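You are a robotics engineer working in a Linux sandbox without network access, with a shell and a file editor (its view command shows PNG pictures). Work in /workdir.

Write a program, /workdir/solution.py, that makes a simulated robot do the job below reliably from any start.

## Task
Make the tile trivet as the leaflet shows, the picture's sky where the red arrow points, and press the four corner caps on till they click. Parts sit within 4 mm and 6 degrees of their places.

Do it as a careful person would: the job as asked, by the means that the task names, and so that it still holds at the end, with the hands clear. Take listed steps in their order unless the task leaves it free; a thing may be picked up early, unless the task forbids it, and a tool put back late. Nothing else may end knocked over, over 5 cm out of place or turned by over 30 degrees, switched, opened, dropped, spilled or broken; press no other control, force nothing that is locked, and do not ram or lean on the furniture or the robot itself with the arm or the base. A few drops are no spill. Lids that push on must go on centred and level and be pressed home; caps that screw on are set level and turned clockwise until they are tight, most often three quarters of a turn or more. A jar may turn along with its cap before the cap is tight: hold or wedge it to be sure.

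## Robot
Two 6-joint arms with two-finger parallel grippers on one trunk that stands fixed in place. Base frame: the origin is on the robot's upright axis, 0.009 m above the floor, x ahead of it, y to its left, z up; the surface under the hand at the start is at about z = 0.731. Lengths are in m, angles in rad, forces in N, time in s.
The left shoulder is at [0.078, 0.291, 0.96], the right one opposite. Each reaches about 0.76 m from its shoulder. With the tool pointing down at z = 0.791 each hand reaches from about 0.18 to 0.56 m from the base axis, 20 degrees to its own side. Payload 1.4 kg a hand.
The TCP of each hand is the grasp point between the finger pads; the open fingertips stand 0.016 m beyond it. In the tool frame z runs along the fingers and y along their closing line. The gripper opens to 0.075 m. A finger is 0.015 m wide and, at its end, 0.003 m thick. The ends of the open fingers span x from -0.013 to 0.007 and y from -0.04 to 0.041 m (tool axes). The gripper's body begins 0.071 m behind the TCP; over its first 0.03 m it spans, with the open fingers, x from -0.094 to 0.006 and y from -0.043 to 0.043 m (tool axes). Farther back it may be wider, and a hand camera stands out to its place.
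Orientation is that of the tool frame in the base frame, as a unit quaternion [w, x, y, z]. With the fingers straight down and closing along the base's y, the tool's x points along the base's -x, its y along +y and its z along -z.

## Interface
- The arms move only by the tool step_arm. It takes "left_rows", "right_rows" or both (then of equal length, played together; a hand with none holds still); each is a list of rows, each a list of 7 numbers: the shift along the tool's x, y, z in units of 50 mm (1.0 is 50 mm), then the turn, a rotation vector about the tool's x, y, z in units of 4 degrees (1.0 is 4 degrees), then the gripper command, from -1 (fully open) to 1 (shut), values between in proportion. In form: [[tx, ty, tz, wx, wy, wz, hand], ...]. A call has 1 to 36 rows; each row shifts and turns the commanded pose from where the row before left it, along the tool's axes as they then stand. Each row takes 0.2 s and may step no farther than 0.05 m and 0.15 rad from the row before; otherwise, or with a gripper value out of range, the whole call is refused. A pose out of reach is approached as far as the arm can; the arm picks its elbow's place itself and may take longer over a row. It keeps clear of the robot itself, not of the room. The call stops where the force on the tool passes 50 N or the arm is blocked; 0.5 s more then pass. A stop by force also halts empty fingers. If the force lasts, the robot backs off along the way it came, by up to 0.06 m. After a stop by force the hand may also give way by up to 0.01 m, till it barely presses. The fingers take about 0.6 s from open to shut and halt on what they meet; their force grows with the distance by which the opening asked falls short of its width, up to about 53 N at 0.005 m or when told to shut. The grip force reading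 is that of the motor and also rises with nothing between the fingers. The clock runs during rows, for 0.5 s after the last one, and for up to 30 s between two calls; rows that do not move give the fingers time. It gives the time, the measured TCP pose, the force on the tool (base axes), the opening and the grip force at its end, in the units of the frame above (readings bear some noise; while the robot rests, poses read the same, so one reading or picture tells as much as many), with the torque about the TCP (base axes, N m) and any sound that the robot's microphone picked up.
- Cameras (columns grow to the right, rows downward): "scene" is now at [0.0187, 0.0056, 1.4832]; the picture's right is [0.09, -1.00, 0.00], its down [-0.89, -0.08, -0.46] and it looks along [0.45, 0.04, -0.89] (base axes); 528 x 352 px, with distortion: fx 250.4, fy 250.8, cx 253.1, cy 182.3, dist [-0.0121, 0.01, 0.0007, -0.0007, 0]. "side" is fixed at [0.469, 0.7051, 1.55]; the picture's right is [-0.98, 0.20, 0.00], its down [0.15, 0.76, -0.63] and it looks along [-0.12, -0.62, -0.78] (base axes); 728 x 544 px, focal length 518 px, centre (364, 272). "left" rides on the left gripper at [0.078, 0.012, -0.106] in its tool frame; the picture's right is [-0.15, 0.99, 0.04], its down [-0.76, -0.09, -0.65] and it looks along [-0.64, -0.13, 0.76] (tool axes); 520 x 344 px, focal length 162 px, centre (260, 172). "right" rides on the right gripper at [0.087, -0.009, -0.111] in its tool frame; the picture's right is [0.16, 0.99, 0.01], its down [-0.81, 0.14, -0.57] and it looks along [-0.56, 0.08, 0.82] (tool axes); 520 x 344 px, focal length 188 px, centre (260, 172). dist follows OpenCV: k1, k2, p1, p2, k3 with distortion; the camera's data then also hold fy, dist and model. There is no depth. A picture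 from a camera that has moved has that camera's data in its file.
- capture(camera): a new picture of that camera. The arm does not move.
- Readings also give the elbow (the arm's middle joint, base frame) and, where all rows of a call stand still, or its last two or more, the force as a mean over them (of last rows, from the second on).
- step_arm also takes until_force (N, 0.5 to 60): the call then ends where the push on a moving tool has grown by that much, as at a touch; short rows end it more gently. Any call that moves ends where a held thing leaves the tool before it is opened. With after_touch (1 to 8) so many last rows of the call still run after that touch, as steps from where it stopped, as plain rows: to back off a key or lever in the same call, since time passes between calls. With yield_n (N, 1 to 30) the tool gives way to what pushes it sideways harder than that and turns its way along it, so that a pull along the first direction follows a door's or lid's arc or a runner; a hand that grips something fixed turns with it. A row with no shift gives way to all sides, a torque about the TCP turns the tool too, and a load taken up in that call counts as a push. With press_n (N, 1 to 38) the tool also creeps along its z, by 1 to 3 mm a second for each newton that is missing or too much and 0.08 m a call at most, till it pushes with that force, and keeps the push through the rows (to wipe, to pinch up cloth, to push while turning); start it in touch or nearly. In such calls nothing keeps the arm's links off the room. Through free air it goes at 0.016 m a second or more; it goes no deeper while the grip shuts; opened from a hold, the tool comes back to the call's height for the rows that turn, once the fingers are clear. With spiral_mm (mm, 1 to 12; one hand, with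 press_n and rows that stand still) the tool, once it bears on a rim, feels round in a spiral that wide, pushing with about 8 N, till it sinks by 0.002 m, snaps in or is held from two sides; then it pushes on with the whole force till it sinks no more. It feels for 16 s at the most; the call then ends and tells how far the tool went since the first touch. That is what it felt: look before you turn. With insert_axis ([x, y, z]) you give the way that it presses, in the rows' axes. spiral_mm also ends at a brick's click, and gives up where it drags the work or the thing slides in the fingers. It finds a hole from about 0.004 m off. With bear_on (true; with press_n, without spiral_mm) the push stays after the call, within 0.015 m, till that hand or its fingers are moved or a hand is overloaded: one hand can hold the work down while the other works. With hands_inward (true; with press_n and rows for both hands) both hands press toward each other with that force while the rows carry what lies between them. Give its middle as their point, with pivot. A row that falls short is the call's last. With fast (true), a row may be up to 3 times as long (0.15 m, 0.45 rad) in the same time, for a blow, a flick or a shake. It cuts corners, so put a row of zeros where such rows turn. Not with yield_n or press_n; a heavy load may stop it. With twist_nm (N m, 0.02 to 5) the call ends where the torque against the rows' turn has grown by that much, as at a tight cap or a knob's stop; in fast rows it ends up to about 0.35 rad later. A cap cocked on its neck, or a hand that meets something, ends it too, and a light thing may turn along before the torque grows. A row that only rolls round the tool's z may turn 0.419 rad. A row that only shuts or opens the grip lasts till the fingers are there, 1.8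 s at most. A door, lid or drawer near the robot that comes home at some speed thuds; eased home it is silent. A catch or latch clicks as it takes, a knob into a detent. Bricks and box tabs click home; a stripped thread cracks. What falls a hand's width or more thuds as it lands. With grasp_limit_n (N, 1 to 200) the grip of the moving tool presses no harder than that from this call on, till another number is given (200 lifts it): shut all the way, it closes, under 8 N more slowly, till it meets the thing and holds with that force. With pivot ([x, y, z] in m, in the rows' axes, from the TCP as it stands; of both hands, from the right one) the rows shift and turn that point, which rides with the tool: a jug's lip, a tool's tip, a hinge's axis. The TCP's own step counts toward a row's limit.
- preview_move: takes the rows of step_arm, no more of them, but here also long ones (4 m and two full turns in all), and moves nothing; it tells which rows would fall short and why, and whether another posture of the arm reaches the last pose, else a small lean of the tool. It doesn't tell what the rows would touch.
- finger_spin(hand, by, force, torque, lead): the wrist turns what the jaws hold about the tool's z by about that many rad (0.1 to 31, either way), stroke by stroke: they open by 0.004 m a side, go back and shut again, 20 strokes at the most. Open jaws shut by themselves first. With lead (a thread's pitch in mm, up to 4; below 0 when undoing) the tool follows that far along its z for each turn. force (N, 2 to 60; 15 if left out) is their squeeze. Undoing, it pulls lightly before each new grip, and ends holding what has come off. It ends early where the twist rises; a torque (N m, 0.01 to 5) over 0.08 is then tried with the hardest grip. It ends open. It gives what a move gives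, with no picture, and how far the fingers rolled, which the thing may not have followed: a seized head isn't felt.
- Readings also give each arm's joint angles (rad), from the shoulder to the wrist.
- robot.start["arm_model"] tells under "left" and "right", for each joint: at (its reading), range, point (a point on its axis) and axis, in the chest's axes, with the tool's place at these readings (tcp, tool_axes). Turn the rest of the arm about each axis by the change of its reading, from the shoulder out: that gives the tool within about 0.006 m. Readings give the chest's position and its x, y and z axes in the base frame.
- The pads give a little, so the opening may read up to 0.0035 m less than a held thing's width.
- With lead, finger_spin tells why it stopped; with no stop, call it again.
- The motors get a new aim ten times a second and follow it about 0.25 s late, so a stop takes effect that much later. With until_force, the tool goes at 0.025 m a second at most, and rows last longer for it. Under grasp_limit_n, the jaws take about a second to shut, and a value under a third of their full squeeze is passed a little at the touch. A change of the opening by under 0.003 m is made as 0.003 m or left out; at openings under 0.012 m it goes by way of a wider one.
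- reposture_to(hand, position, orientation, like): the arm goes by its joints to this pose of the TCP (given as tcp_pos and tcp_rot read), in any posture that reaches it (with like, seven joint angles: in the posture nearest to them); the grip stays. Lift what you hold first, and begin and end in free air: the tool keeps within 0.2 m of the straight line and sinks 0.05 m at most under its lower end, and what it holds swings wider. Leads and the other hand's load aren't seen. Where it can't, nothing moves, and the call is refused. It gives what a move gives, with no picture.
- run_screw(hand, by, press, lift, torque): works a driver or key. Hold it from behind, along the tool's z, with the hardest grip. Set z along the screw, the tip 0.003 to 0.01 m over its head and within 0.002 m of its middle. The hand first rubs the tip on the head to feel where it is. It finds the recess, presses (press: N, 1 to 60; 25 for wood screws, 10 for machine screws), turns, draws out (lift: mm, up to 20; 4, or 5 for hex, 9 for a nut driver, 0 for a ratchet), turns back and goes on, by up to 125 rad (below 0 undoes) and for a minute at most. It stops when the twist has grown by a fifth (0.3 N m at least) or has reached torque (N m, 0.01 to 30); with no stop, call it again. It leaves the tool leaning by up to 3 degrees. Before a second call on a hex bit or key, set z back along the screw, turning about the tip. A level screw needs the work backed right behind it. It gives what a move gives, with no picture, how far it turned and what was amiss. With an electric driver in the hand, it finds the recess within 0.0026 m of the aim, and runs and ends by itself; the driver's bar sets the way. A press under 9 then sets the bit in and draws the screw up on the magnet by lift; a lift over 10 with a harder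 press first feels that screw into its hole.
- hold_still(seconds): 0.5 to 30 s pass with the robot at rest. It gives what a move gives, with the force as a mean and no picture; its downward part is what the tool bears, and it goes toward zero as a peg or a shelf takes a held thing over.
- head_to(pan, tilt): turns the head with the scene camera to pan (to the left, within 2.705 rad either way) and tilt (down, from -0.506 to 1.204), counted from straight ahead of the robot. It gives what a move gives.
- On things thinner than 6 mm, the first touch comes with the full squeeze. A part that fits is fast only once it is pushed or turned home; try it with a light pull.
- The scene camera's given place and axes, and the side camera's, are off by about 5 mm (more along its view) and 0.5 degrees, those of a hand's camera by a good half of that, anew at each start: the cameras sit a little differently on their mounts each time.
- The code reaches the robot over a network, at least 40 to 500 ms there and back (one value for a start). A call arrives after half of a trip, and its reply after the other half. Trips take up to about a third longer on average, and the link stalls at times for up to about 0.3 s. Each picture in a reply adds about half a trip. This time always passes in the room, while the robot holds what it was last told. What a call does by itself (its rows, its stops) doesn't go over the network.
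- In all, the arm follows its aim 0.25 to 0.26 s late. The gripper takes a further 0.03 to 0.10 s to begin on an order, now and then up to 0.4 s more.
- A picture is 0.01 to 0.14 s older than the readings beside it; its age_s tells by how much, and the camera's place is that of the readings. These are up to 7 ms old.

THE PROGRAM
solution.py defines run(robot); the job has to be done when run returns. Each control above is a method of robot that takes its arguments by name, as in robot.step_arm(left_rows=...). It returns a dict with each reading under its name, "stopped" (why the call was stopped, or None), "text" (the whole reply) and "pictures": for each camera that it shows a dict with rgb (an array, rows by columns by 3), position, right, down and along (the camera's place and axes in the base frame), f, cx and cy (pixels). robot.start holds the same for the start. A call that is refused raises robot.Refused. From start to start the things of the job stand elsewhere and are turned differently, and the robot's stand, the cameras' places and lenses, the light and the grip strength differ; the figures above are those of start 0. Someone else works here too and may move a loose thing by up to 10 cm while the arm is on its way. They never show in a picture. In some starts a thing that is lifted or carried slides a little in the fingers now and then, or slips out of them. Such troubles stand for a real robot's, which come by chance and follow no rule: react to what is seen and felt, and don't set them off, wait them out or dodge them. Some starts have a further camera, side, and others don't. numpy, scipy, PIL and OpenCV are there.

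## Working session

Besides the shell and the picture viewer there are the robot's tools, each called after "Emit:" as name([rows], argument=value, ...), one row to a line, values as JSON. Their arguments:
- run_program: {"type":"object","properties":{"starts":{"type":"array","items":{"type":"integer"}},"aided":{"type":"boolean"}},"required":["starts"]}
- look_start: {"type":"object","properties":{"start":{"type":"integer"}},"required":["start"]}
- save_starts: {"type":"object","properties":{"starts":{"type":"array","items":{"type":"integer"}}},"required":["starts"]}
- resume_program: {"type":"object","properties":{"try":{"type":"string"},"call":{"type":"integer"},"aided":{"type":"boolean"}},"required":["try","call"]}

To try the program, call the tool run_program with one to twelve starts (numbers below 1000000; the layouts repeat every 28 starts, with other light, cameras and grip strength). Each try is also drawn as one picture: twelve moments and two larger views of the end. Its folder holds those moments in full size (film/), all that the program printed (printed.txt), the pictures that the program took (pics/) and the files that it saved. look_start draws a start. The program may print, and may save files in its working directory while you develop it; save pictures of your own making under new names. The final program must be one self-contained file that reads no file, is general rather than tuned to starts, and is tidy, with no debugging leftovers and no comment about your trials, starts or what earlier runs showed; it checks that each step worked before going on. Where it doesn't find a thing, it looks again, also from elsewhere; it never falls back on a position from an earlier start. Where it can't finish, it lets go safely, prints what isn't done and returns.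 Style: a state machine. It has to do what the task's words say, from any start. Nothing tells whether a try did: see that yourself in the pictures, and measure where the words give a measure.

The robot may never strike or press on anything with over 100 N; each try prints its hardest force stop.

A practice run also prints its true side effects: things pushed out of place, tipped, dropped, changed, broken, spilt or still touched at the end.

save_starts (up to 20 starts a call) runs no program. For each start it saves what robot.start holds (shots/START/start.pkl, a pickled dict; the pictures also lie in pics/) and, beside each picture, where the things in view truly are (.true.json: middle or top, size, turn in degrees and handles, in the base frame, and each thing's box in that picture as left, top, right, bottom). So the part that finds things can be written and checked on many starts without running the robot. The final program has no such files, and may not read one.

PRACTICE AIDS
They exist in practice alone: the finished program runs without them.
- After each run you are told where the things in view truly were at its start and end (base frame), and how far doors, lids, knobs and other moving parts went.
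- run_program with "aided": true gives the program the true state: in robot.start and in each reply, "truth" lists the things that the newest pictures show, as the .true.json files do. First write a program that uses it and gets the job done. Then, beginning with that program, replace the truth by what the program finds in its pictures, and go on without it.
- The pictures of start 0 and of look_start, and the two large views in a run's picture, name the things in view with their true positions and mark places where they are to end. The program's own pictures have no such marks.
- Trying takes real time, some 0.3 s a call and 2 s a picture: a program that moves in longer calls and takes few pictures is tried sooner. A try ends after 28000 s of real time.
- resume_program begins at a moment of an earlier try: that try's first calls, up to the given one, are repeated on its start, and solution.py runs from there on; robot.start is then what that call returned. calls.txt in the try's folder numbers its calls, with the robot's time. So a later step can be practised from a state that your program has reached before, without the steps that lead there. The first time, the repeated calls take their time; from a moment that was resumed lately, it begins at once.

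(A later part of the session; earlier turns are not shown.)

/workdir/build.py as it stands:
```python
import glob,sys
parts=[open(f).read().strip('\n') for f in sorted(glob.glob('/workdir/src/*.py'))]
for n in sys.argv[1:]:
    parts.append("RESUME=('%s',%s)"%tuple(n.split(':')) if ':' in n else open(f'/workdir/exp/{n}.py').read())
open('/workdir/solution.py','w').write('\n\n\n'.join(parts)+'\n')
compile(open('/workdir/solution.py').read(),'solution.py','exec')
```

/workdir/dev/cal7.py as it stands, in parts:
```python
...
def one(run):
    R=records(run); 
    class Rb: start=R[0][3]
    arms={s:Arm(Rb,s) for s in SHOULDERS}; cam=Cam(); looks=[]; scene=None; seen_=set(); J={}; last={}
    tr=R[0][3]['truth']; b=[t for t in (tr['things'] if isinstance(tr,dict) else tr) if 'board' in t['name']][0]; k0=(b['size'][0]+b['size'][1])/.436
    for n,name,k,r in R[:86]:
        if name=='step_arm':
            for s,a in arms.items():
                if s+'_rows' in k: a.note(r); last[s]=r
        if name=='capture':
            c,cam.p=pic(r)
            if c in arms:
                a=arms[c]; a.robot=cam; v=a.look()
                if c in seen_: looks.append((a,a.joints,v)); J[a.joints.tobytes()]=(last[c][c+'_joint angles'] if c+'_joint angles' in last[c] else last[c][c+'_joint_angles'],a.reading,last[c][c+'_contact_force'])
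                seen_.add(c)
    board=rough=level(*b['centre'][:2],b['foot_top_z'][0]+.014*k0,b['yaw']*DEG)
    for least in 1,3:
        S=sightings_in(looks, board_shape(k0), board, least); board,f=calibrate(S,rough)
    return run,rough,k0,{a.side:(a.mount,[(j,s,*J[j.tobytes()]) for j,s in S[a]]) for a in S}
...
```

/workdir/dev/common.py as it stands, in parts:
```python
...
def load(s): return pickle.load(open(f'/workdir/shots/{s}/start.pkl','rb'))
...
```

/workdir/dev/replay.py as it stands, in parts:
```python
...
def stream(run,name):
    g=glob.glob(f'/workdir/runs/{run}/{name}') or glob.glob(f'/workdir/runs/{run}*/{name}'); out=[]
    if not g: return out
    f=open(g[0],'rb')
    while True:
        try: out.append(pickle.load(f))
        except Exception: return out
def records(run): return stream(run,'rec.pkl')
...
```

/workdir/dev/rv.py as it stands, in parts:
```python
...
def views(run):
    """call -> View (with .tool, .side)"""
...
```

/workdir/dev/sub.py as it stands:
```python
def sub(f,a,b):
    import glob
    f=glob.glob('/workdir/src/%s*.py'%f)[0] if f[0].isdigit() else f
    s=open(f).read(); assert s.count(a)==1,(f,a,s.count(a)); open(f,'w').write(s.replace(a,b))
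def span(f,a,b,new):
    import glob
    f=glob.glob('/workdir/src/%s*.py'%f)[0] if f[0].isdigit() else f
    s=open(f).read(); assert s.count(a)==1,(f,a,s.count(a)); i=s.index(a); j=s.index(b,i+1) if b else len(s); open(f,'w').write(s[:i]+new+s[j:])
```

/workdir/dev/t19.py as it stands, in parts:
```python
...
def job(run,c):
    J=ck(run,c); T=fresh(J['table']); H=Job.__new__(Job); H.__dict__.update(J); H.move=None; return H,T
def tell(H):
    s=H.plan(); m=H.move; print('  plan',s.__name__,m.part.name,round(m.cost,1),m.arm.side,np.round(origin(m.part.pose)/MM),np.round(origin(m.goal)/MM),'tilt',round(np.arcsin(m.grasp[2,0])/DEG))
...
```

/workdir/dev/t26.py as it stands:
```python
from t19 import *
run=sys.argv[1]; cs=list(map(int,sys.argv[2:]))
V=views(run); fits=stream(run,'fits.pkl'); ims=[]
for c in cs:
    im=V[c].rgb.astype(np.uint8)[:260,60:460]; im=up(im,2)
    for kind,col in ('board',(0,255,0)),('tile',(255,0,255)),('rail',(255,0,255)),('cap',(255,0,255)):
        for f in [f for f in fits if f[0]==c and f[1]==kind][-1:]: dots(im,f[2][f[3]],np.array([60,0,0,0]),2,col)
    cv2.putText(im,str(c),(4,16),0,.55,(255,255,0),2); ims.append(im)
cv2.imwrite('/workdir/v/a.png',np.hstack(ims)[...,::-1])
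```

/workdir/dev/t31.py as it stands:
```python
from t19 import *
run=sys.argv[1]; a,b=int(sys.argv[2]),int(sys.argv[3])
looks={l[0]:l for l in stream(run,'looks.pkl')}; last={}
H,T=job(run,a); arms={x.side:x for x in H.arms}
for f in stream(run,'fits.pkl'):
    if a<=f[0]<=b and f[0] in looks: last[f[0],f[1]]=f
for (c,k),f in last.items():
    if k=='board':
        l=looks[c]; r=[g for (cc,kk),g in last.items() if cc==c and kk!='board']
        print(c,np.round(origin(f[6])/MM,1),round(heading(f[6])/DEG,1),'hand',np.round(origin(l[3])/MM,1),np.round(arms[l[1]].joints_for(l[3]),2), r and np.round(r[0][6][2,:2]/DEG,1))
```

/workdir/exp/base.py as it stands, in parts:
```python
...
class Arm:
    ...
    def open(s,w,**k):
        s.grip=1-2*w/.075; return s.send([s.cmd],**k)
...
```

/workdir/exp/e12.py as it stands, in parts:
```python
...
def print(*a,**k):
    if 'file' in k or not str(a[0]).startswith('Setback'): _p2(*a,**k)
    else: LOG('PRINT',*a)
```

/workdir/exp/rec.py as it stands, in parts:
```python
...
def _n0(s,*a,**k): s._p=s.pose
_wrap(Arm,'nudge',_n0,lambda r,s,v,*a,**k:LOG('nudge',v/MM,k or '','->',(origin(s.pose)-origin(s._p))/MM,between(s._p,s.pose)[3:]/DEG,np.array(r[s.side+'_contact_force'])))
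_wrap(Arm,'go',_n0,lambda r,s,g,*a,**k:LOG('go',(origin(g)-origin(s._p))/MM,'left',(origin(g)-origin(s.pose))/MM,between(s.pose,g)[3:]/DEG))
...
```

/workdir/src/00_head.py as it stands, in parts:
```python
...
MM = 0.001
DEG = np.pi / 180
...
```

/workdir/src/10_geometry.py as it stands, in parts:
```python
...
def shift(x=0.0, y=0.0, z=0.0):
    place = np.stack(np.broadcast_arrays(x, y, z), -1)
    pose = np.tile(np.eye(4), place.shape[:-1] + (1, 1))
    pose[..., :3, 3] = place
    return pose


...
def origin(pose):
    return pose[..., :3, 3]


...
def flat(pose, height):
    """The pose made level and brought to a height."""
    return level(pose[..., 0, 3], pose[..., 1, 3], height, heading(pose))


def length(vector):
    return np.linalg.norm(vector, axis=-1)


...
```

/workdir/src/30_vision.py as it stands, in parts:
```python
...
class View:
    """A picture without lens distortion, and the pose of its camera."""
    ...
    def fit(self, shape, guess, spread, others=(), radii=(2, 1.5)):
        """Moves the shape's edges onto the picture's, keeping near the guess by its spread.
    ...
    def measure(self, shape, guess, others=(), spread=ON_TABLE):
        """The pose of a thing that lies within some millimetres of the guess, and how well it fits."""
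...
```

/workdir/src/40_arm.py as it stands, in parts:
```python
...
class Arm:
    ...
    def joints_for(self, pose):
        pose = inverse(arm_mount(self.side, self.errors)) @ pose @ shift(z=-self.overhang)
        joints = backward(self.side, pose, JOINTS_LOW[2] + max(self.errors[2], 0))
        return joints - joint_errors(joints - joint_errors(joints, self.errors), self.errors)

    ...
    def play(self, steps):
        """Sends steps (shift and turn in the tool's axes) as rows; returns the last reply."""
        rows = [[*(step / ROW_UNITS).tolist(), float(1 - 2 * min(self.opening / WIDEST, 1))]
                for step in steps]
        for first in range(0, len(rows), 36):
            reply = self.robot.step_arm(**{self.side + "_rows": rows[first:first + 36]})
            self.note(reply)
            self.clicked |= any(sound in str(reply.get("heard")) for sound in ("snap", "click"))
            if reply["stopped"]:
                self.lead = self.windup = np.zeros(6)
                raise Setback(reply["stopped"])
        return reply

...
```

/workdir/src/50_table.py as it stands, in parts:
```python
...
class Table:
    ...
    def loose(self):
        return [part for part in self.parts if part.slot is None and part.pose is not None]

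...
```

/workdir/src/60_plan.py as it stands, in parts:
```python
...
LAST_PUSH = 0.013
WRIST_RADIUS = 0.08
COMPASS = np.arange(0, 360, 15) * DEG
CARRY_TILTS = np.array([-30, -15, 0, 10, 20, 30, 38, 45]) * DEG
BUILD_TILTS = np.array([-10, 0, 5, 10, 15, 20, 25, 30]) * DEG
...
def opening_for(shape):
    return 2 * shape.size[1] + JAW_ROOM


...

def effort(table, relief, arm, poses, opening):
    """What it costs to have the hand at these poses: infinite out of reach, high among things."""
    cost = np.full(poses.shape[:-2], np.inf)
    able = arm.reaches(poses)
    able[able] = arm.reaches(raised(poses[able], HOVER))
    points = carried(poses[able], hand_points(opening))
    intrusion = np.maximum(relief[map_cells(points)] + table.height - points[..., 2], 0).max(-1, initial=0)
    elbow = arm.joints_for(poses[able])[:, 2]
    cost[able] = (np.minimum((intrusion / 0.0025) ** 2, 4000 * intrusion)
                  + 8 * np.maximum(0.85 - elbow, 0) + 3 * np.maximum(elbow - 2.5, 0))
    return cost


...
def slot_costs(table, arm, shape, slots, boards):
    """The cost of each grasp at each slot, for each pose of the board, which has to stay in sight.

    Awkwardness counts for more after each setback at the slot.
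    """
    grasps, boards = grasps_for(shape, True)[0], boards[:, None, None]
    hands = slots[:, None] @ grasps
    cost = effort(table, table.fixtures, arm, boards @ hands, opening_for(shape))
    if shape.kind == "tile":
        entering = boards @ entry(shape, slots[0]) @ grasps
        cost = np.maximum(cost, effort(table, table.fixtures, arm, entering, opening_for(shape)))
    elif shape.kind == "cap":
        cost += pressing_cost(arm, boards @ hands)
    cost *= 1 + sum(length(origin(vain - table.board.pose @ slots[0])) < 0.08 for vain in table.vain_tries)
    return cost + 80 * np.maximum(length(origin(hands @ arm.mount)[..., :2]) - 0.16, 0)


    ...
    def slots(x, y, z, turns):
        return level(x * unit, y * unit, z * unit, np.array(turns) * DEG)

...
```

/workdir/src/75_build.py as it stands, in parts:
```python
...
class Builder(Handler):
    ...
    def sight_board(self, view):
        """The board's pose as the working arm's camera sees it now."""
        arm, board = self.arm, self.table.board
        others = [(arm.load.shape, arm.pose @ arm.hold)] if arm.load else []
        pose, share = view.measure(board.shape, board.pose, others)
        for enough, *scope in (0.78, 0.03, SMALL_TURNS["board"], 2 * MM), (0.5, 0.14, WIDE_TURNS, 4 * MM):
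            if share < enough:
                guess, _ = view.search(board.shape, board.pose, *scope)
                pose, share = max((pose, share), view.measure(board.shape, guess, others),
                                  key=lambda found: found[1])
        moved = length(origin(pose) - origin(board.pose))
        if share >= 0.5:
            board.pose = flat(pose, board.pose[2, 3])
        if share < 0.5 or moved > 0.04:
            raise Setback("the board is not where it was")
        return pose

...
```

```bash
cd /workdir/dev; python t31.py 032_start62 88 234 | cut -c1-130; python t31.py 032_start62 300 386| cut -c1-130 | awk 'NR%3==0';  python t31.py 032_start62 444 620| cut -c1-130; cd ..; ./lg 032_start62 0 130 'CAL|GAP'; ./lg 032_start62 0 620 'STATE move '
```

```text
92 [488.8 -12.2 754. ] -82.4 hand [448.1 -18.2 802.1] [ 0.55  0.91  1.24  0.97 -0.02 -1.94] []
104 [490.7 -13.3 752.6] -82.5 hand [440.   40.5 803.4] [-0.68  1.    1.05  1.    0.01 -0.72] []
136 [486.4 -14.4 752.5] -82.6 hand [388.8  84.2 807.3] [-0.68  0.71  1.55  0.78  0.   -0.73] []
170 [449.9   6.4 753.9] -70.7 hand [ 406.2 -126.4  807.1] [ 0.36  0.63  1.72  0.77 -0.03 -1.54] []
199 [419.1  -6.4 752.9] -83.5 hand [384.6 100.7 806.1] [-0.5   0.68  1.62  0.74  0.    0.64] [ 0.6 -0.2]
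202 [419.1  -5.8 752.3] -83.5 hand [382.5 102.1 797.7] [-0.5   0.71  1.61  0.73  0.    0.64] [-0.6  0.3]
205 [418.7  -6.9 752.7] -83.6 hand [383.5 100.7 796.6] [-0.5   0.71  1.62  0.72  0.    0.64] [-0.2 -0. ]
214 [418.9  -6.5 751.5] -83.5 hand [406.4 102.6 816.9] [-0.47  0.73  1.48  0.83  0.    0.62] []
307 [415.9  -8.5 753.1] -85.3 hand [ 390.  -121.1  801.5] [-0.96  1.08  0.87  0.86  0.33  1.04] [ 0.4 -0.6]
320 [416.5 -10.3 752.4] -85.6 hand [ 390.  -122.2  798.7] [-0.96  1.11  0.82  0.9   0.32  1.02] [-0.5 -0.1]
341 [418.7  14.3 752.8] -85.9 hand [ 420.7 -115.2  819.5] [-0.87  1.08  0.8   0.79 -0.04 -0.06] []
368 [415.6  -9.2 754. ] -85.9 hand [ 424.6 -118.5  819. ] [ 0.39  0.78  1.4   0.94 -0.03 -0.79] []
457 [430.4  -7.8 753.4] -85.8 hand [496.4  40.6 807.8] [-0.6   1.19  0.62  1.17 -0.06 -0.88] [-0.1 -0.1]
460 [435.4  -6.8 753. ] -85.6 hand [513.9  43.9 795.6] [-0.58  1.3   0.46  1.21 -0.05 -0.89] [0.1 1. ]
463 [436.5  -7.2 752.6] -85.5 hand [516.1  45.9 795.9] [-0.58  1.31  0.44  1.22 -0.04 -0.89] [-0.4  1.1]
466 [436.4  -7.4 752.7] -85.7 hand [517.  47. 795.] [-0.57  1.31  0.44  1.22 -0.05 -0.89] [-0.5  0.7]
471 [435.2  -7.3 752.8] -85.6 hand [517.   45.3 794. ] [-0.57  1.31  0.44  1.21 -0.05 -0.89] [-0.1  1.1]
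479 [424.6  -8.1 754.4] -85.7 hand [517.7   3.7 819.6] [-0.58  1.06  0.84  0.8  -0.13 -0.33] []
523 [424.   -6.9 753.1] -85.9 hand [461.7  71.1 808.4] [-0.65  1.11  0.83  1.19  0.13 -0.82] [1.9 0.1]
525 [424.6  -7.1 752.6] -85.9 hand [456.9  66.8 790.5] [-0.67  1.17  0.8   1.19  0.15 -0.79] [ 1.6 -0. ]
526 [424.6  -7.  752.6] -85.9 hand [456.9  66.8 790.5] [-0.67  1.17  0.8   1.19  0.15 -0.79] [1.7 0. ]
529 [426.1  -7.5 753.4] -85.9 hand [457.9  65.5 775.6] [-0.68  1.21  0.78  1.18  0.17 -0.77] [-1.1  0.9]
532 [429.4  -7.  754.4] -85.8 hand [459.4  65.  776.4] [-0.68  1.24  0.74  1.21  0.19 -0.76] [-0.5  1.2]
535 [429.8  -6.4 753.2] -85.8 hand [461.5  66.4 775.3] [-0.68  1.26  0.7   1.23  0.18 -0.77] [-1.1  0.5]
544 [415.   -7.3 752.7] -85.8 hand [427.2  69.7 794.9] [-0.66  0.86  1.33  0.84  0.01 -0.8 ] []
552 [414.2 -10.1 753.3] -85.8 hand [426.   69.5 794.1] [-0.66  0.86  1.33  0.84  0.01 -0.8 ] [0.4 0.3]
592 [416.5  -9.4 754.6] -86.0 hand [464.9  14.4 805.4] [0.67 1.13 0.77 1.08 0.19 1.01] [0.4 0.3]
594 [416.   -9.3 754.5] -86.0 hand [453.1   9.  793.1] [0.68 1.05 0.97 0.95 0.18 1.01] [-0.5 -0.2]
595 [416.   -9.3 754.5] -86.0 hand [453.1   9.  793.1] [0.68 1.05 0.97 0.95 0.18 1.01] [-0.7 -0.2]
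598 [415.9  -9.5 753.8] -86.0 hand [451.5  11.9 775.6] [0.68 1.06 1.03 0.86 0.18 1.  ] [ 0.1 -0.7]
601 [416.   -9.7 753.7] -86.0 hand [451.9   9.  773.3] [0.68 1.07 1.01 0.88 0.19 1.  ] [-0.3  0.1]
609 [415.6  -9.4 753.8] -86.0 hand [417.   14.9 796.2] [0.78 1.05 0.96 1.04 0.04 0.92] []
617 [415.4  -8.8 754.2] -85.8 hand [431.5  16.5 794.9] [0.76 1.11 0.85 1.08 0.04 0.93] [0.1 0.6]
87 CAL [490.6 -15.1 758] 1.0 [8, 12]
87 CAL left [0 0.8 -3.6 3.4 -0.2 -0.7 0.1 -1.1 1.5 0 -0.2 -1 0.7 -0.9 -0.4 -0.3 0.8 0.8 -1.3 0.4 -0.1 0]
87 CAL right [-0.5 0.2 0.1 0.4 0.8 -0.9 0.3 0.5 1.3 -0.8 -0.3 0.2 0.3 0.1 -0.5 -0.1 -0.5 -0.7 1.1 -0.2 -1.2 0]
87 CAL [488.3 -13.2 753.5] 1.0 [12, 12]
87 CAL left [0.2 0.3 -1 2.3 -0.2 -0.8 0.3 0.2 2 -0.6 0 -0.4 0 -0.9 -0.2 -0.2 1.4 0.6 -0.4 0.1 -0.5 0]
87 CAL right [-0.4 0.2 0.1 0.4 0.8 -0.9 0.2 0.5 1.2 -0.8 -0.3 0.2 0.2 0.1 -0.5 -0.1 -0.8 -0.6 0.4 -0.2 -1.2 0]
87 CAL [488.3 -13.2 753.4] 1.0 [12, 12]
87 CAL left [0.2 0.3 -1 2.3 -0.2 -0.8 0.3 0.2 2 -0.6 0 -0.4 0 -0.9 -0.2 -0.2 1.4 0.6 -0.4 0.1 -0.5 0]
87 CAL right [-0.4 0.2 0.1 0.4 0.8 -0.9 0.2 0.5 1.2 -0.8 -0.3 0.2 0.2 0.1 -0.5 -0.1 -0.8 -0.6 0.4 -0.2 -1.2 0]
98 GAP right 0.04
109 GAP left 2.98
112 STATE move 5.08 left short rail [349.4 -27.1] -77 -> [560 420] -75 tilt -0.0
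133 STATE move -127.95 left board [488.4 -13.2] -82 -> [441.2 1.8] -74 tilt -0.0
148 STATE move 5.53 left long rail [294 6] -81 -> [260 120] -90 tilt -0.0
167 STATE move -20.0 right board [449.2 6.1] -71 -> [414.3 -5] -82 tilt -0.0
182 STATE move 0.09 left short rail [541.6 410.7] -76 -> [407.3 104.2] 6 tilt -0.0
222 STATE move 4.37 left short rail [338 326] -37 -> [432.1 -116.5] 6 tilt -25.0
291 STATE move 4.06 left short rail [543.3 72.9] -89 -> [425.3 -119.4] 5 tilt -25.0
376 STATE move 1.62 left long rail [258.5 120.1] -90 -> [501.6 -3.7] -86 tilt -5.0
443 STATE move 1.62 left long rail [319.3 218.7] 60 -> [501.7 -3.6] -86 tilt -5.0
488 STATE move 7.11 right tile 1 of row 1 [634 -426] 3 -> [300 200] 60 tilt -30.0
510 STATE move 0.54 left tile 1 of row 1 [300.1 202.1] 60 -> [461.6 69.1] -86 tilt 10.0
555 STATE move 5.23 right tile 2 of row 1 [487.4 -335.5] 33 -> [500 -340] 120 tilt -0.0
576 STATE move 1.15 right tile 2 of row 1 [500.4 -340.1] 120 -> [464.9 20.4] -86 tilt -15.0
620 STATE move 1.15 left tile 3 of row 1 [394 182] 6 -> [468.4 -28.8] -86 tilt -15.0
```

```bash
cd /workdir/dev; cat > t33.py <<'E'
from t19 import *
run=sys.argv[1]; cs=list(map(int,sys.argv[2:]))
V=views(run); last=None; R={}
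for n,name,k,r in records(run):
    if name=='step_arm': last=r
    if name=='capture': R[n]=last
fits={}
for f in stream(run,'fits.pkl'):
    if f[1]=='board': fits[f[0]]=f[6]
for c in cs:
    H,T=job(run,c); v=V[c]; s=v.side; a=[x for x in H.arms if x.side==s][0]
    p,sh=v.fit(T.board.shape,fits[c],np.repeat([0.02,0.1],3),radii=(3,2,2))
    print(c,s,'free fit',np.round(origin(p)/MM,1),'tilt',np.round(p[:2,2]/DEG,1),round(sh,2),'q',np.round(a.joints_for(v.tool),2),'read',np.round(R[c][s+'_joint angles'],2),'F',R[c][s+'_contact_force'])
E
python t33.py 032_start62 214 235 307 341 388 391 479 523 535 544 592; cd ..; ./lg 032_start62 330 375 'fit|search|GAP|travel|PRINT' | cut -c1-120
```

```text
214 left free fit [418.9  -6.5 751.4] tilt [ 0.1 -0. ] 0.93 q [-0.47  0.73  1.47  0.84  0.    0.62] read [0.47 0.73 0.   1.48 0.83 1.58 0.62] F [-0.8, -0.7, 0.8]
235 left free fit [423.3  -6.  753.1] tilt [-0.2 -0. ] 0.84 q [-0.94  1.12  0.75  0.94  0.36  1.04] read [0.94 1.13 0.   0.75 0.93 1.93 1.04] F [-1.6, 2.2, -0.2]
307 left free fit [415.8  -8.6 753.2] tilt [-0.   0.1] 0.77 q [-0.96  1.07  0.87  0.87  0.33  1.04] read [0.96 1.08 0.   0.87 0.86 1.9  1.04] F [-0.2, 1.2, -1.0]
341 left free fit [418.7  14.3 752.7] tilt [-0.1  0.1] 0.69 q [-0.87  1.08  0.8   0.8  -0.04 -0.06] read [ 0.87  1.08  0.    0.79  0.8   1.53 -0.06] F [0.2, -0.1, 0.1]
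388 left free fit [430.5  -7.8 752.6] tilt [-0.9 -0.2] 0.72 q [-0.6   1.2   0.6   1.19 -0.05 -0.86] read [ 0.6   1.2   0.    0.61  1.18  1.52 -0.86] F [-1.8, 1.4, -1.3]
391 left free fit [437.2  -5.9 752.9] tilt [-1.1 -0.2] 0.74 q [-0.58  1.31  0.44  1.24 -0.03 -0.87] read [ 0.58  1.33  0.    0.4   1.25  1.54 -0.87] F [-3.4, 2.0, 1.4]
479 left free fit [424.6  -7.9 754.7] tilt [-0.2 -0.8] 0.8 q [-0.58  1.05  0.84  0.8  -0.13 -0.33] read [ 0.58  1.06  0.    0.84  0.8   1.44 -0.33] F [-1.5, 0.7, -0.4]
523 left free fit [423.9  -6.9 753.4] tilt [-0.6  0.1] 0.64 q [-0.65  1.11  0.82  1.2   0.13 -0.81] read [ 0.65  1.11  0.    0.84  1.19  1.7  -0.82] F [4.2, -3.8, -0.9]
535 left free fit [428.6  -6.5 752.3] tilt [-1.3 -0.6] 0.8 q [-0.68  1.26  0.69  1.24  0.18 -0.77] read [ 0.67  1.25  0.    0.7   1.23  1.75 -0.77] F [1.1, -2.7, 3.2]
544 left free fit [414.8  -7.2 752.8] tilt [-0.6 -0. ] 0.57 q [-0.66  0.86  1.33  0.85  0.01 -0.8 ] read [ 0.66  0.86  0.    1.33  0.84  1.58 -0.8 ] F [-0.4, -0.3, 0.2]
592 right free fit [416.5  -9.5 754.7] tilt [-0.6 -0.1] 0.81 q [0.67 1.13 0.77 1.08 0.19 1.01] read [ 0.67  1.13  0.    0.77  1.08  1.38 -1.02] F [2.9, 0.9, -0.5]
330 fit rail [-0.6 -0.1 -0.2 0 0.3 -0.1] 0.82
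330 fit rail [-0.6 -0.1 -0.2 0 0.3 -0.1] 0.82
330 fit board [0.8 1.6 -0.2 0 -0.2 -0.4] 0.89
338 travel left [420.2 -116.9 819.4] [-0.9 1.1 0.8 0.8 0 -0.1]
341 fit board [-0.7 -0.1 -0.1 -0.1 -0.1 -0.5] 0.68
341 search board [-30 2 0] 0.22
341 fit board [0.7 0.2 -0.6 0 0 0.5] 0.69
346 GAP left -7.29
346 travel left [200 560 976] [1.1 0.2 1.6 1.2 0 0]
348 travel right [494 -91.5 818] [0.4 1 0.9 1.1 0 -1.3]
351 fit board [-0.2 0.5 -0.2 0.1 0 -0.1] 0.62
351 search board [24 -4 0] 0.45
351 fit board [-0.4 -0.1 0 0.1 -0.1 -0.1] 0.7
357 GAP right 0.41
357 travel right [356.8 -124.9 818] [0.4 0.6 1.8 0.8 0 -0.8]
360 fit board [1.3 -0.3 0.6 0 0.1 0.1] 0.87
365 GAP right -0.03
365 travel right [424 -118.4 818] [0.4 0.8 1.4 0.9 0 -0.8]
368 fit board [-0.2 -0.5 0.5 -0.2 0 0] 0.86
373 GAP right -0.24
373 travel right [200 -560 976] [-1 0.3 1.6 1.3 -0.1 0]
```

```bash
cd /workdir/dev; python t31.py 032_start62 318 352 | cut -c1-130; cd ..; ./lg 032_start62 330 346 'nudge|stir|grip|go ' | cut -c1-120; cd dev; python t26.py 032_start62 341 479; cp ../v/a.png ../v/b.png;  python t26.py 032_start62 535 544; python -c "
import cv2,numpy as np
cv2.imwrite('/workdir/v/a.png',np.vstack([cv2.imread('/workdir/v/b.png'),cv2.imread('/workdir/v/a.png')]))"
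```

```text
320 [416.5 -10.3 752.4] -85.6 hand [ 390.  -122.2  798.7] [-0.96  1.11  0.82  0.9   0.32  1.02] [-0.5 -0.1]
325 [416.7  -9.9 753.4] -85.5 hand [ 389.3 -122.4  799.1] [-0.96  1.11  0.83  0.89  0.32  1.03] [-0.3 -0.1]
330 [415.3 -10.8 753.3] -85.9 hand [ 387.7 -123.3  800. ] [-0.96  1.1   0.83  0.89  0.33  1.03] [-0.4 -0. ]
341 [418.7  14.3 752.8] -85.9 hand [ 420.7 -115.2  819.5] [-0.87  1.08  0.8   0.79 -0.04 -0.06] []
351 [416.3  -9.5 753.4] -86.0 hand [493.5 -91.  818.2] [ 0.37  1.03  0.94  1.15 -0.03 -1.29] []
331 nudge [0 0 -15] -> [0.1 -0.2 -7.6] [-0.3 0 -0.1] [-1.3 2.2 1.1]
332 stir 4.0 [-0.6 -0.9 -5.3]
333 nudge [0 0 -14.9] -> [0.4 0.4 -6.1] [-0.2 -0.4 -0.1] [-0.5 -1.5 3.8]
334 nudge [0 0 -2] -> [-0.7 -0.1 -1.3] [0 0 0] [-3.1 2.7 4.3]
335 nudge [0 0 -2] -> [0 0 -0.2] [0 0 0] [-2.2 0.4 4.9]
336 grip 25.8 25.7 [0.9 -2.8 -4.3]
337 go [0 0 25] left [0.5 0.4 8.7] [-0.2 -0.1 -0.2]
338 go [0.5 0.4 8.7] left [0.3 1.6 -2.6] [-0.4 -0.1 -0.2]
340 go [2.3 2.3 2] left [-0.5 -1.7 -0.1] [0 0 0.3]
342 go [2.9 23.4 -8.7] left [-0.2 1 -1] [0.1 -0.1 -0.1]
343 go [-0.2 1 -15] left [0.2 0.8 -0.9] [0.1 0.5 -0.1]
344 nudge [0 0 -24] -> [0.3 -0.1 -21.8] [0 -0.2 -0.1] [0.8 -0.1 0.6]
345 go [0 0 25] left [0.6 -2.3 5.5] [0 -0.7 0]
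346 go [0.6 -2.3 5.5] left [-1.2 1.2 -2.8] [-0.1 0.5 0]
```

View /workdir/v/a.png

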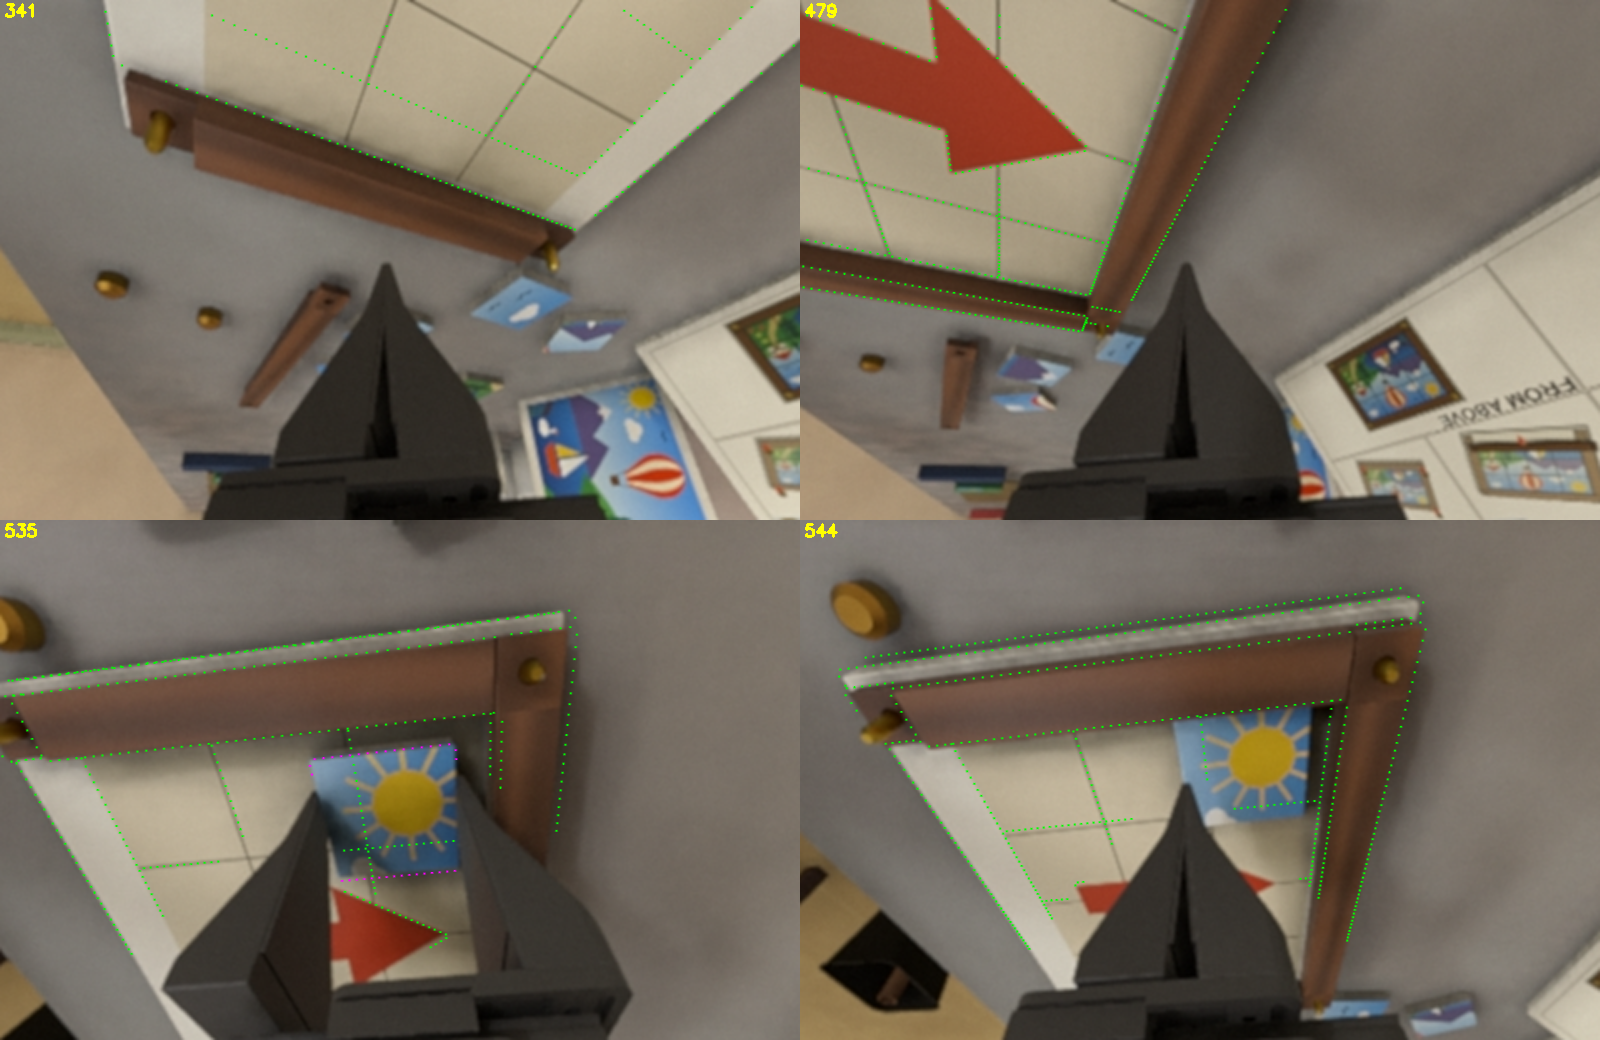

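```bash
cd /workdir/dev; cat > t34.py <<'E'
from t19 import *
for d in sorted(glob.glob('/workdir/runs/'+sys.argv[1]+'*')):
    run=os.path.basename(d); looks={l[0]:l for l in stream(run,'looks.pkl')}; J=ck(run); arms={x.side:x for x in J['arms']}
    first=min(int(os.path.basename(f)[:-4]) for f in glob.glob(d+'/ck/*.pkl'))
    last={}
    for f in stream(run,'fits.pkl'):
        if f[1]=='board' and f[0]>=first: last.setdefault(f[0],[]).append(f[6])
    sc=[c for c in last if c not in looks]; rows={'left':[],'right':[]}
    for c in last:
        if c in looks:
            b=[s for s in sc if s<c][-1:]; a=[s for s in sc if s>c][:1]
            if a and b and length(origin(last[a[0]][-1]-last[b[0]][-1]))<2.5*MM:
                l=looks[c]; q=arms[l[1]].joints_for(l[3]); e=min((origin(p-last[b[0]][-1])/MM for p in last[c]),key=length) if len(sys.argv)<3 else origin(last[c][-1]-last[b[0]][-1])/MM
                rows[l[1]].append((c,q[2],*e))
    print(run,end=' ')
    for s,r in rows.items():
        r=np.array(r); n=length(r[:,2:4]); i=n.argmax(); lo=r[:,1]<0.85
        print('|',s,'med %.1f'%np.median(n),'stretched n=%d med %.1f'%(lo.sum(),np.median(n[lo]) if lo.any() else 0),'max %d: el %.2f (%.0f,%.0f)'%tuple(r[i,:4]),'e3 %.2f'%arms[s].errors[3],end=' ')
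    print()
E
python t34.py '03[12]' last
```

```text
031_start45 | left med 1.4 stretched n=8 med 5.1 max 286: el 0.63 (-8,-1) e3 -0.08 | right med 0.8 stretched n=5 med 1.4 max 991: el 0.82 (-2,2) e3 0.04 
031_start47 | left med 1.4 stretched n=0 med 0.0 max 1084: el 0.85 (5,-1) e3 0.07 | right med 1.0 stretched n=15 med 5.7 max 239: el 0.57 (12,-3) e3 0.07 
031_start48 | left med 1.2 stretched n=20 med 1.1 max 532: el 1.57 (-4,-2) e3 0.07 | right med 1.3 stretched n=9 med 1.1 max 1172: el 1.69 (1,2) e3 0.06 
031_start49 | left med 0.8 stretched n=9 med 0.3 max 1085: el 0.97 (4,0) e3 -0.00 | right med 1.1 stretched n=3 med 0.7 max 1025: el 0.84 (-4,3) e3 0.01 
031_start52 | left med 3.3 stretched n=4 med 0.9 max 259: el 0.74 (-16,-29) e3 0.03 | right med 0.9 stretched n=0 med 0.0 max 92: el 0.96 (-1,0) e3 0.01 
031_start54 | left med 1.6 stretched n=1 med 2.3 max 1074: el 0.91 (-4,-3) e3 -0.08 | right med 1.4 stretched n=19 med 2.2 max 1156: el 0.93 (3,-1) e3 0.04 
031_start68 | left med 1.2 stretched n=1 med 0.5 max 1098: el 1.66 (3,-3) e3 0.05 | right med 0.9 stretched n=17 med 1.4 max 1036: el 0.87 (3,1) e3 0.04 
031_start81 | left med 0.8 stretched n=17 med 1.0 max 1139: el 0.98 (-2,1) e3 -0.01 | right med 0.8 stretched n=10 med 1.4 max 514: el 0.99 (-0,9) e3 0.07 
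032_start56 | left med 0.9 stretched n=1 med 0.5 max 527: el 1.75 (-2,-2) e3 -0.01 | right med 1.4 stretched n=2 med 1.1 max 1000: el 0.99 (3,0) e3 0.05 
032_start58 | left med 1.0 stretched n=9 med 1.2 max 579: el 0.67 (4,-1) e3 0.04 | right med 0.8 stretched n=1 med 1.1 max 1220: el 1.35 (4,-0) e3 -0.02 
032_start59 | left med 0.8 stretched n=5 med 1.1 max 632: el 1.76 (-2,-3) e3 0.02 | right med 1.6 stretched n=6 med 4.9 max 237: el 0.70 (5,1) e3 0.08 
032_start60 | left med 0.7 stretched n=6 med 1.2 max 981: el 0.99 (-4,-2) e3 0.01 | right med 0.7 stretched n=7 med 1.0 max 237: el 0.71 (-0,2) e3 -0.01 
032_start61 | left med 1.1 stretched n=1 med 1.5 max 656: el 0.96 (2,1) e3 0.00 | right med 1.3 stretched n=11 med 1.6 max 991: el 1.06 (2,-0) e3 0.03 
032_start62 | left med 3.4 stretched n=46 med 14.3 max 341: el 0.79 (2,23) e3 0.11 | right med 0.9 stretched n=2 med 0.7 max 1443: el 2.08 (-0,2) e3 0.02 
032_start63 | left med 2.7 stretched n=11 med 2.5 max 1358: el 0.75 (3,2) e3 0.05 | right med 3.8 stretched n=6 med 4.5 max 543: el 0.83 (-32,10) e3 0.01 
032_start64 | left med 1.2 stretched n=2 med 0.9 max 947: el 0.87 (-3,-1) e3 0.01 | right med 1.0 stretched n=11 med 3.6 max 200: el 0.79 (3,4) e3 0.07 
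032_start65 | left med 1.0 stretched n=1 med 2.1 max 391: el 1.03 (-2,-2) e3 0.03 | right med 1.0 stretched n=2 med 0.6 max 958: el 2.00 (4,-0) e3 0.04 
032_start66 | left med 0.9 stretched n=5 med 1.2 max 1011: el 0.87 (3,1) e3 0.04 | right med 1.0 stretched n=8 med 0.8 max 1120: el 2.02 (3,1) e3 0.00 
032_start67 | left med 1.0 stretched n=6 med 0.5 max 994: el 1.30 (1,2) e3 -0.00 | right med 1.5 stretched n=3 med 4.8 max 350: el 0.73 (-7,2) e3 -0.09 
032_start80 | left med 0.9 stretched n=13 med 1.4 max 809: el 1.74 (0,3) e3 0.03 | right med 1.1 stretched n=7 med 0.9 max 893: el 1.63 (3,-0) e3 0.01 
```

```bash
cd /workdir/dev; cat > t35.py <<'E'
from t19 import *
run,side=sys.argv[1:3]; d='/workdir/runs/'+run
looks={l[0]:l for l in stream(run,'looks.pkl')}; J=ck(run); arms={x.side:x for x in J['arms']}; a=arms[side]
first=min(int(os.path.basename(f)[:-4]) for f in glob.glob(d+'/ck/*.pkl')); last={}; R={}
for n,name,k,r in records(run):
    if name=='step_arm': l=r
    if name=='capture' and n>5: R[n]=l
for f in stream(run,'fits.pkl'):
    if f[1]=='board' and f[0]>=first: last.setdefault(f[0],[]).append(f[6])
sc=[c for c in last if c not in looks]; rows=[]
for c in last:
    if c in looks and looks[c][1]==side:
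        b=[s for s in sc if s<c][-1:]; n=[s for s in sc if s>c][:1]
        if n and b and length(origin(last[n[0]][-1]-last[b[0]][-1]))<2.5*MM:
            l=looks[c]; q=a.joints_for(l[3]); e=origin(last[c][-1]-last[b[0]][-1])/MM; rd=np.array(R[c][side+'_tcp_pos'])/MM
            rows.append((q[2],c,np.round(q,2),np.round(rd),'model-read',np.round(origin(l[3])/MM-rd),'true-read',np.round(origin(l[3])/MM-e-rd)))
print(np.round(a.errors[:10],3)); prev=None
for r in sorted(rows,key=lambda r:r[0]):
    if prev is None or length(r[2]-prev)>float(sys.argv[3]): print(*r[1:]); prev=r[2]
E
python t35.py 032_start62 left 0.12 | awk 'NR<22||NR%3==0'; cd ..; ./lg 032_start63 535 556 'fit board|search|PRINT|STATE|MISPL|push_tile'; cd dev; python t26.py 032_start63 543
```

```text
[ 0.    0.01 -0.02  0.12 -0.01 -0.04  0.01  0.01  0.2  -0.06]
463 [-0.58  1.32  0.44  1.22 -0.04 -0.89] [530.  28. 801.] model-read [-14.  18.  -5.] true-read [-34.  15.  -4.]
388 [-0.6   1.2   0.62  1.17 -0.05 -0.86] [509.  22. 813.] model-read [-12.  20.  -4.] true-read [-26.  18.  -3.]
1301 [-0.36  1.21  0.64  1.17  0.01  0.65] [530.  92. 803.] model-read [-16.  15.  -2.] true-read [-32.  13.  -1.]
1185 [-1.01  1.2   0.68  1.16  0.   -0.46] [ 342. -116.  797.] model-read [-4. 26. -3.] true-read [-8. 26. -4.]
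1372 [-0.37  1.2   0.68  1.15  0.01  0.65] [526.  95. 799.] model-read [-17.  13.  -1.] true-read [-32.  11.  -1.]
882 [-0.78  1.18  0.71  1.03  0.13  0.88] [436. -90. 803.] model-read [-10.  25.  -7.] true-read [-20.  25.  -7.]
535 [-0.68  1.26  0.71  1.22  0.18 -0.77] [471.  48. 775.] model-read [-10.  19.   1.] true-read [-23.  15.   1.]
1273 [-0.37  1.17  0.73  1.13  0.    0.65] [523.  96. 800.] model-read [-17.  13.  -1.] true-read [-31.  11.  -1.]
532 [-0.68  1.24  0.75  1.2   0.19 -0.77] [468.  45. 776.] model-read [-8. 20.  0.] true-read [-21.  17.  -0.]
341 [-0.87  1.09  0.79  0.79 -0.04 -0.06] [ 429. -139.  832.] model-read [ -8.  24. -12.] true-read [-11.   1. -12.]
529 [-0.68  1.21  0.79  1.17  0.17 -0.77] [466.  45. 775.] model-read [-8. 20.  0.] true-read [-18.  18.   0.]
875 [-0.8   1.13  0.79  0.99  0.14  0.9 ] [427. -94. 802.] model-read [-9. 25. -7.] true-read [-17.  24.  -7.]
1153 [-0.93  1.1   0.8   1.04 -0.05 -0.53] [ 378. -108.  815.] model-read [-5. 26. -6.] true-read [-9. 25. -5.]
315 [-0.96  1.11  0.81  0.9   0.33  1.03] [ 396. -150.  813.] model-read [ -6.  28. -11.] true-read [ -6.  29. -10.]
1271 [-0.38  1.08  0.81  1.14  0.    0.66] [510.  91. 822.] model-read [-16.  15.  -1.] true-read [-27.  14.  -0.]
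525 [-0.67  1.17  0.81  1.18  0.15 -0.79] [466.  47. 790.] model-read [-9. 20.  0.] true-read [-17.  17.   1.]
303 [-0.96  1.1   0.82  0.91  0.35  1.04] [ 398. -148.  819.] model-read [ -7.  27. -11.] true-read [ -8.  26. -11.]
1177 [-1.04  1.13  0.82  1.08 -0.   -0.42] [ 326. -117.  796.] model-read [-4. 26. -3.] true-read [-3. 25. -4.]
325 [-0.96  1.11  0.82  0.89  0.32  1.03] [ 395. -150.  810.] model-read [ -5.  28. -11.] true-read [ -6.  29. -11.]
479 [-0.58  1.07  0.84  0.8  -0.12 -0.33] [531. -14. 830.] model-read [-13.  18. -10.] true-read [-22.  16. -11.]
310 [-0.96  1.1   0.84  0.88  0.33  1.03] [ 394. -150.  812.] model-read [ -5.  28. -11.] true-read [ -5.  28. -11.]
307 [-0.96  1.08  0.87  0.86  0.33  1.04] [ 397. -148.  813.] model-read [ -7.  27. -11.] true-read [ -7.  26. -11.]
663 [-0.79  1.08  0.91  0.74  0.33  0.85] [479. -87. 807.] model-read [-11.  23. -12.] true-read [-13.  23. -12.]
636 [-0.7   1.05  0.96  0.82 -0.2  -0.75] [470. -50. 801.] model-read [-10.  21.  -8.] true-read [-14.  22.  -7.]
639 [-0.7   1.06  1.02  0.74 -0.2  -0.74] [469. -51. 784.] model-read [-9. 21. -8.] true-read [-13.  22.  -8.]
104 [-0.68  1.    1.05  1.    0.01 -0.72] [450.  21. 803.] model-read [-10.  19.   0.] true-read [-13.  19.   1.]
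933 [-0.9   0.9   1.27  0.63 -0.15 -0.55] [ 373. -102.  798.] model-read [-5. 25. -9.] true-read [-2. 26. -9.]
214 [-0.47  0.73  1.48  0.83  0.    0.62] [421.  88. 817.] model-read [-14.  15.  -0.] true-read [-13.  16.   2.]
202 [-0.5   0.71  1.61  0.73  0.    0.64] [396.  86. 798.] model-read [-13.  16.   0.] true-read [-12.  16.   1.]
1034 [-0.83  0.62  1.77  0.64 -0.01 -0.64] [333.  40. 796.] model-read [-6. 21. -1.] true-read [-5. 22. -1.]
543 fit board [0.3 -0.5 -0.4 0.1 -0.1 0.1] 0.74
543 search board [2 -28 4] 0.34
543 fit board [-0.1 0.3 0.3 0.5 0.4 -0.6] 0.31
551 fit board [-0.1 -0.9 -0.6 -0.2 -0.3 -0.1] 0.65
551 search board [4 -30 0] 0.39
551 fit board [-1.8 1 -1.6 0.1 0.1 0] 0.54
```

View /workdir/v/a.png

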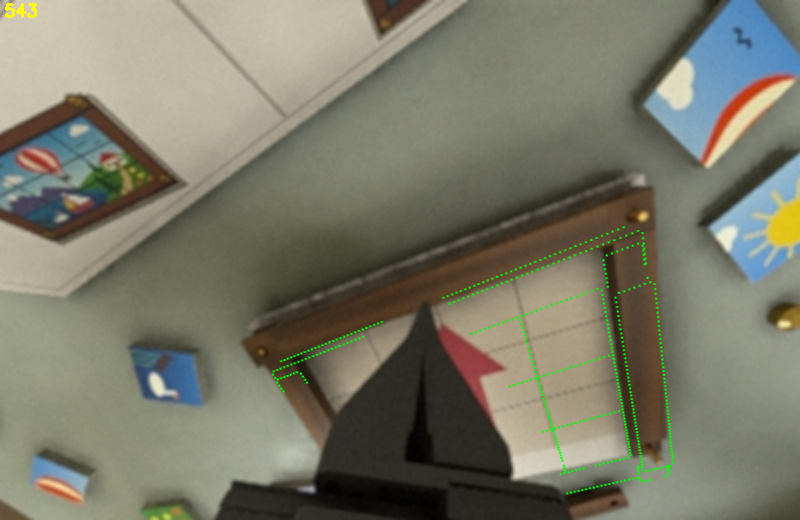

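```bash
cd /workdir/dev; cat > p43.py <<'E'
from sub import *
sub('60','''    cost *= 1 + sum(length(origin(vain - table.board.pose @ slots[0])) < 0.08 for vain in table.vain_tries)
''','')
sub('60','''    Awkwardness counts for more after each setback at the slot.
''','''    A stretched arm is the least exact, so each setback at the slot asks for more bend in the elbow.
''')
sub('60','''    cost = effort(table, table.fixtures, arm, boards @ hands, opening_for(shape))
''','''    setbacks = sum(length(origin(vain - table.board.pose @ slots[0])) < 0.08 for vain in table.vain_tries)
    bend = EASY_BEND + 0.2 * min(setbacks, 3)
    cost = effort(table, table.fixtures, arm, boards @ hands, opening_for(shape), bend)
''')
sub('60','entering, opening_for(shape)))','entering, opening_for(shape), bend))')
sub('60','def effort(table, relief, arm, poses, opening):','def effort(table, relief, arm, poses, opening, bend=EASY_BEND):')
sub('60','np.maximum(0.85 - elbow, 0)','np.maximum(bend - elbow, 0)')
sub('60','WRIST_RADIUS = 0.08\n','WRIST_RADIUS = 0.08\nEASY_BEND = 0.85  # of the elbow\n')
sub('75','''        others = [(arm.load.shape, arm.pose @ arm.hold)] if arm.load else []
''','''        others = [(part.shape, arm.pose @ arm.hold if part is arm.load else part.pose)
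                  for part in self.table.loose()]
''')
sub('75','''                pose, share = max((pose, share), view.measure(board.shape, guess, others),
                                  key=lambda found: found[1])
''','''                rival, its_share = view.measure(board.shape, guess, others)
                if its_share > share + min(4 * length(origin(rival) - origin(pose)), 0.1):
                    pose, share = rival, its_share
''')
E
python p43.py; cat > t36.py <<'E'
from t19 import *
H,T=job('032_start62',443); tell(H)
for i in range(3): T.vain_tries.append(T.vain_tries[0]); tell(H)
# replay of all empty-hand board sightings after a release
import re
for run in sys.argv[1:]:
    V=views(run); log=open(f'/workdir/runs/{run}/log.txt').read().split('\n'); F={}
    for f in stream(run,'fits.pkl'):
        if f[1]=='board': F.setdefault(f[0],[]).append(f[6])
    S={}; placed=False; todo=[]; inb=False
    for l in log:
        w=l.split()
        if len(w)<2: continue
        if w[1]=='STATE' and w[2]!='move': inb=w[2]=='build'; placed=False
        if w[1]=='let_go' and inb: placed=True
        if w[1:3]==['fit','board']:
            S.setdefault(int(w[0]),[]).append(float(w[-1]))
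            if placed and int(w[0]) not in todo: todo.append(int(w[0]))
    out=[]
    for c in todo:
        H,T=job(run,c); name,slots=H.steps[0]
        if name=='cap': continue
        prev=max(k for k in F if k<c); T.board.pose=flat(F[prev][int(np.argmax(S[prev]))],T.board.pose[2,3])
        p=[p for p in T.loose() if p.name==name][0]; p.pose=T.board.pose@slots[0]@shift(0,-0.013*('tile' in name))
        H.arm=[a for a in H.arms if a.side==V[c].side][0]; H.arm.load=None; old=F[c][int(np.argmax(S[c]))]
        sh=[]; f0=View.fit
        def g(*a,**k): r=f0(*a,**k); sh.append(r[1]); return r
        View.fit=g
        try: new=H.sight_board(V[c]); out.append((c,max(S[c]),max(sh),length(origin(new-old))/MM))
        except Setback as e: print(c,e)
        View.fit=f0
    o=np.array(out); print(run,len(o),'share old min/med',o[:,1].min(),np.median(o[:,1]),'new',o[:,2].min().round(2),np.median(o[:,2]).round(2),'changed',[(int(r[0]),round(r[3],1)) for r in o.tolist() if r[3]>1.5])
E
python t36.py 032_start62 032_start63 032_start58
```

```text
  plan build long rail 2.7 left [319. 219. 739.] [502.  -4. 753.] tilt -10
  plan move_board board -13.4 left [416. -10. 753.] [364. -11. 753.] tilt 0
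  plan move_board board -38.2 left [416. -10. 753.] [353. -82. 753.] tilt 0
  plan move_board board -38.2 left [416. -10. 753.] [353. -82. 753.] tilt 0
032_start62 38 share old min/med 0.54 0.8 new 0.56 0.86 changed [(341, 23.6), (544, 6.4)]
032_start63 36 share old min/med 0.55 0.79 new 0.6 0.84 changed []
032_start58 35 share old min/med 0.68 0.84 new 0.71 0.9 changed []
```

```bash
cd /workdir; python build.py rec; df -h /workdir | tail -1
```

```text
/dev/vda        252G   51G   31G  63% /
```

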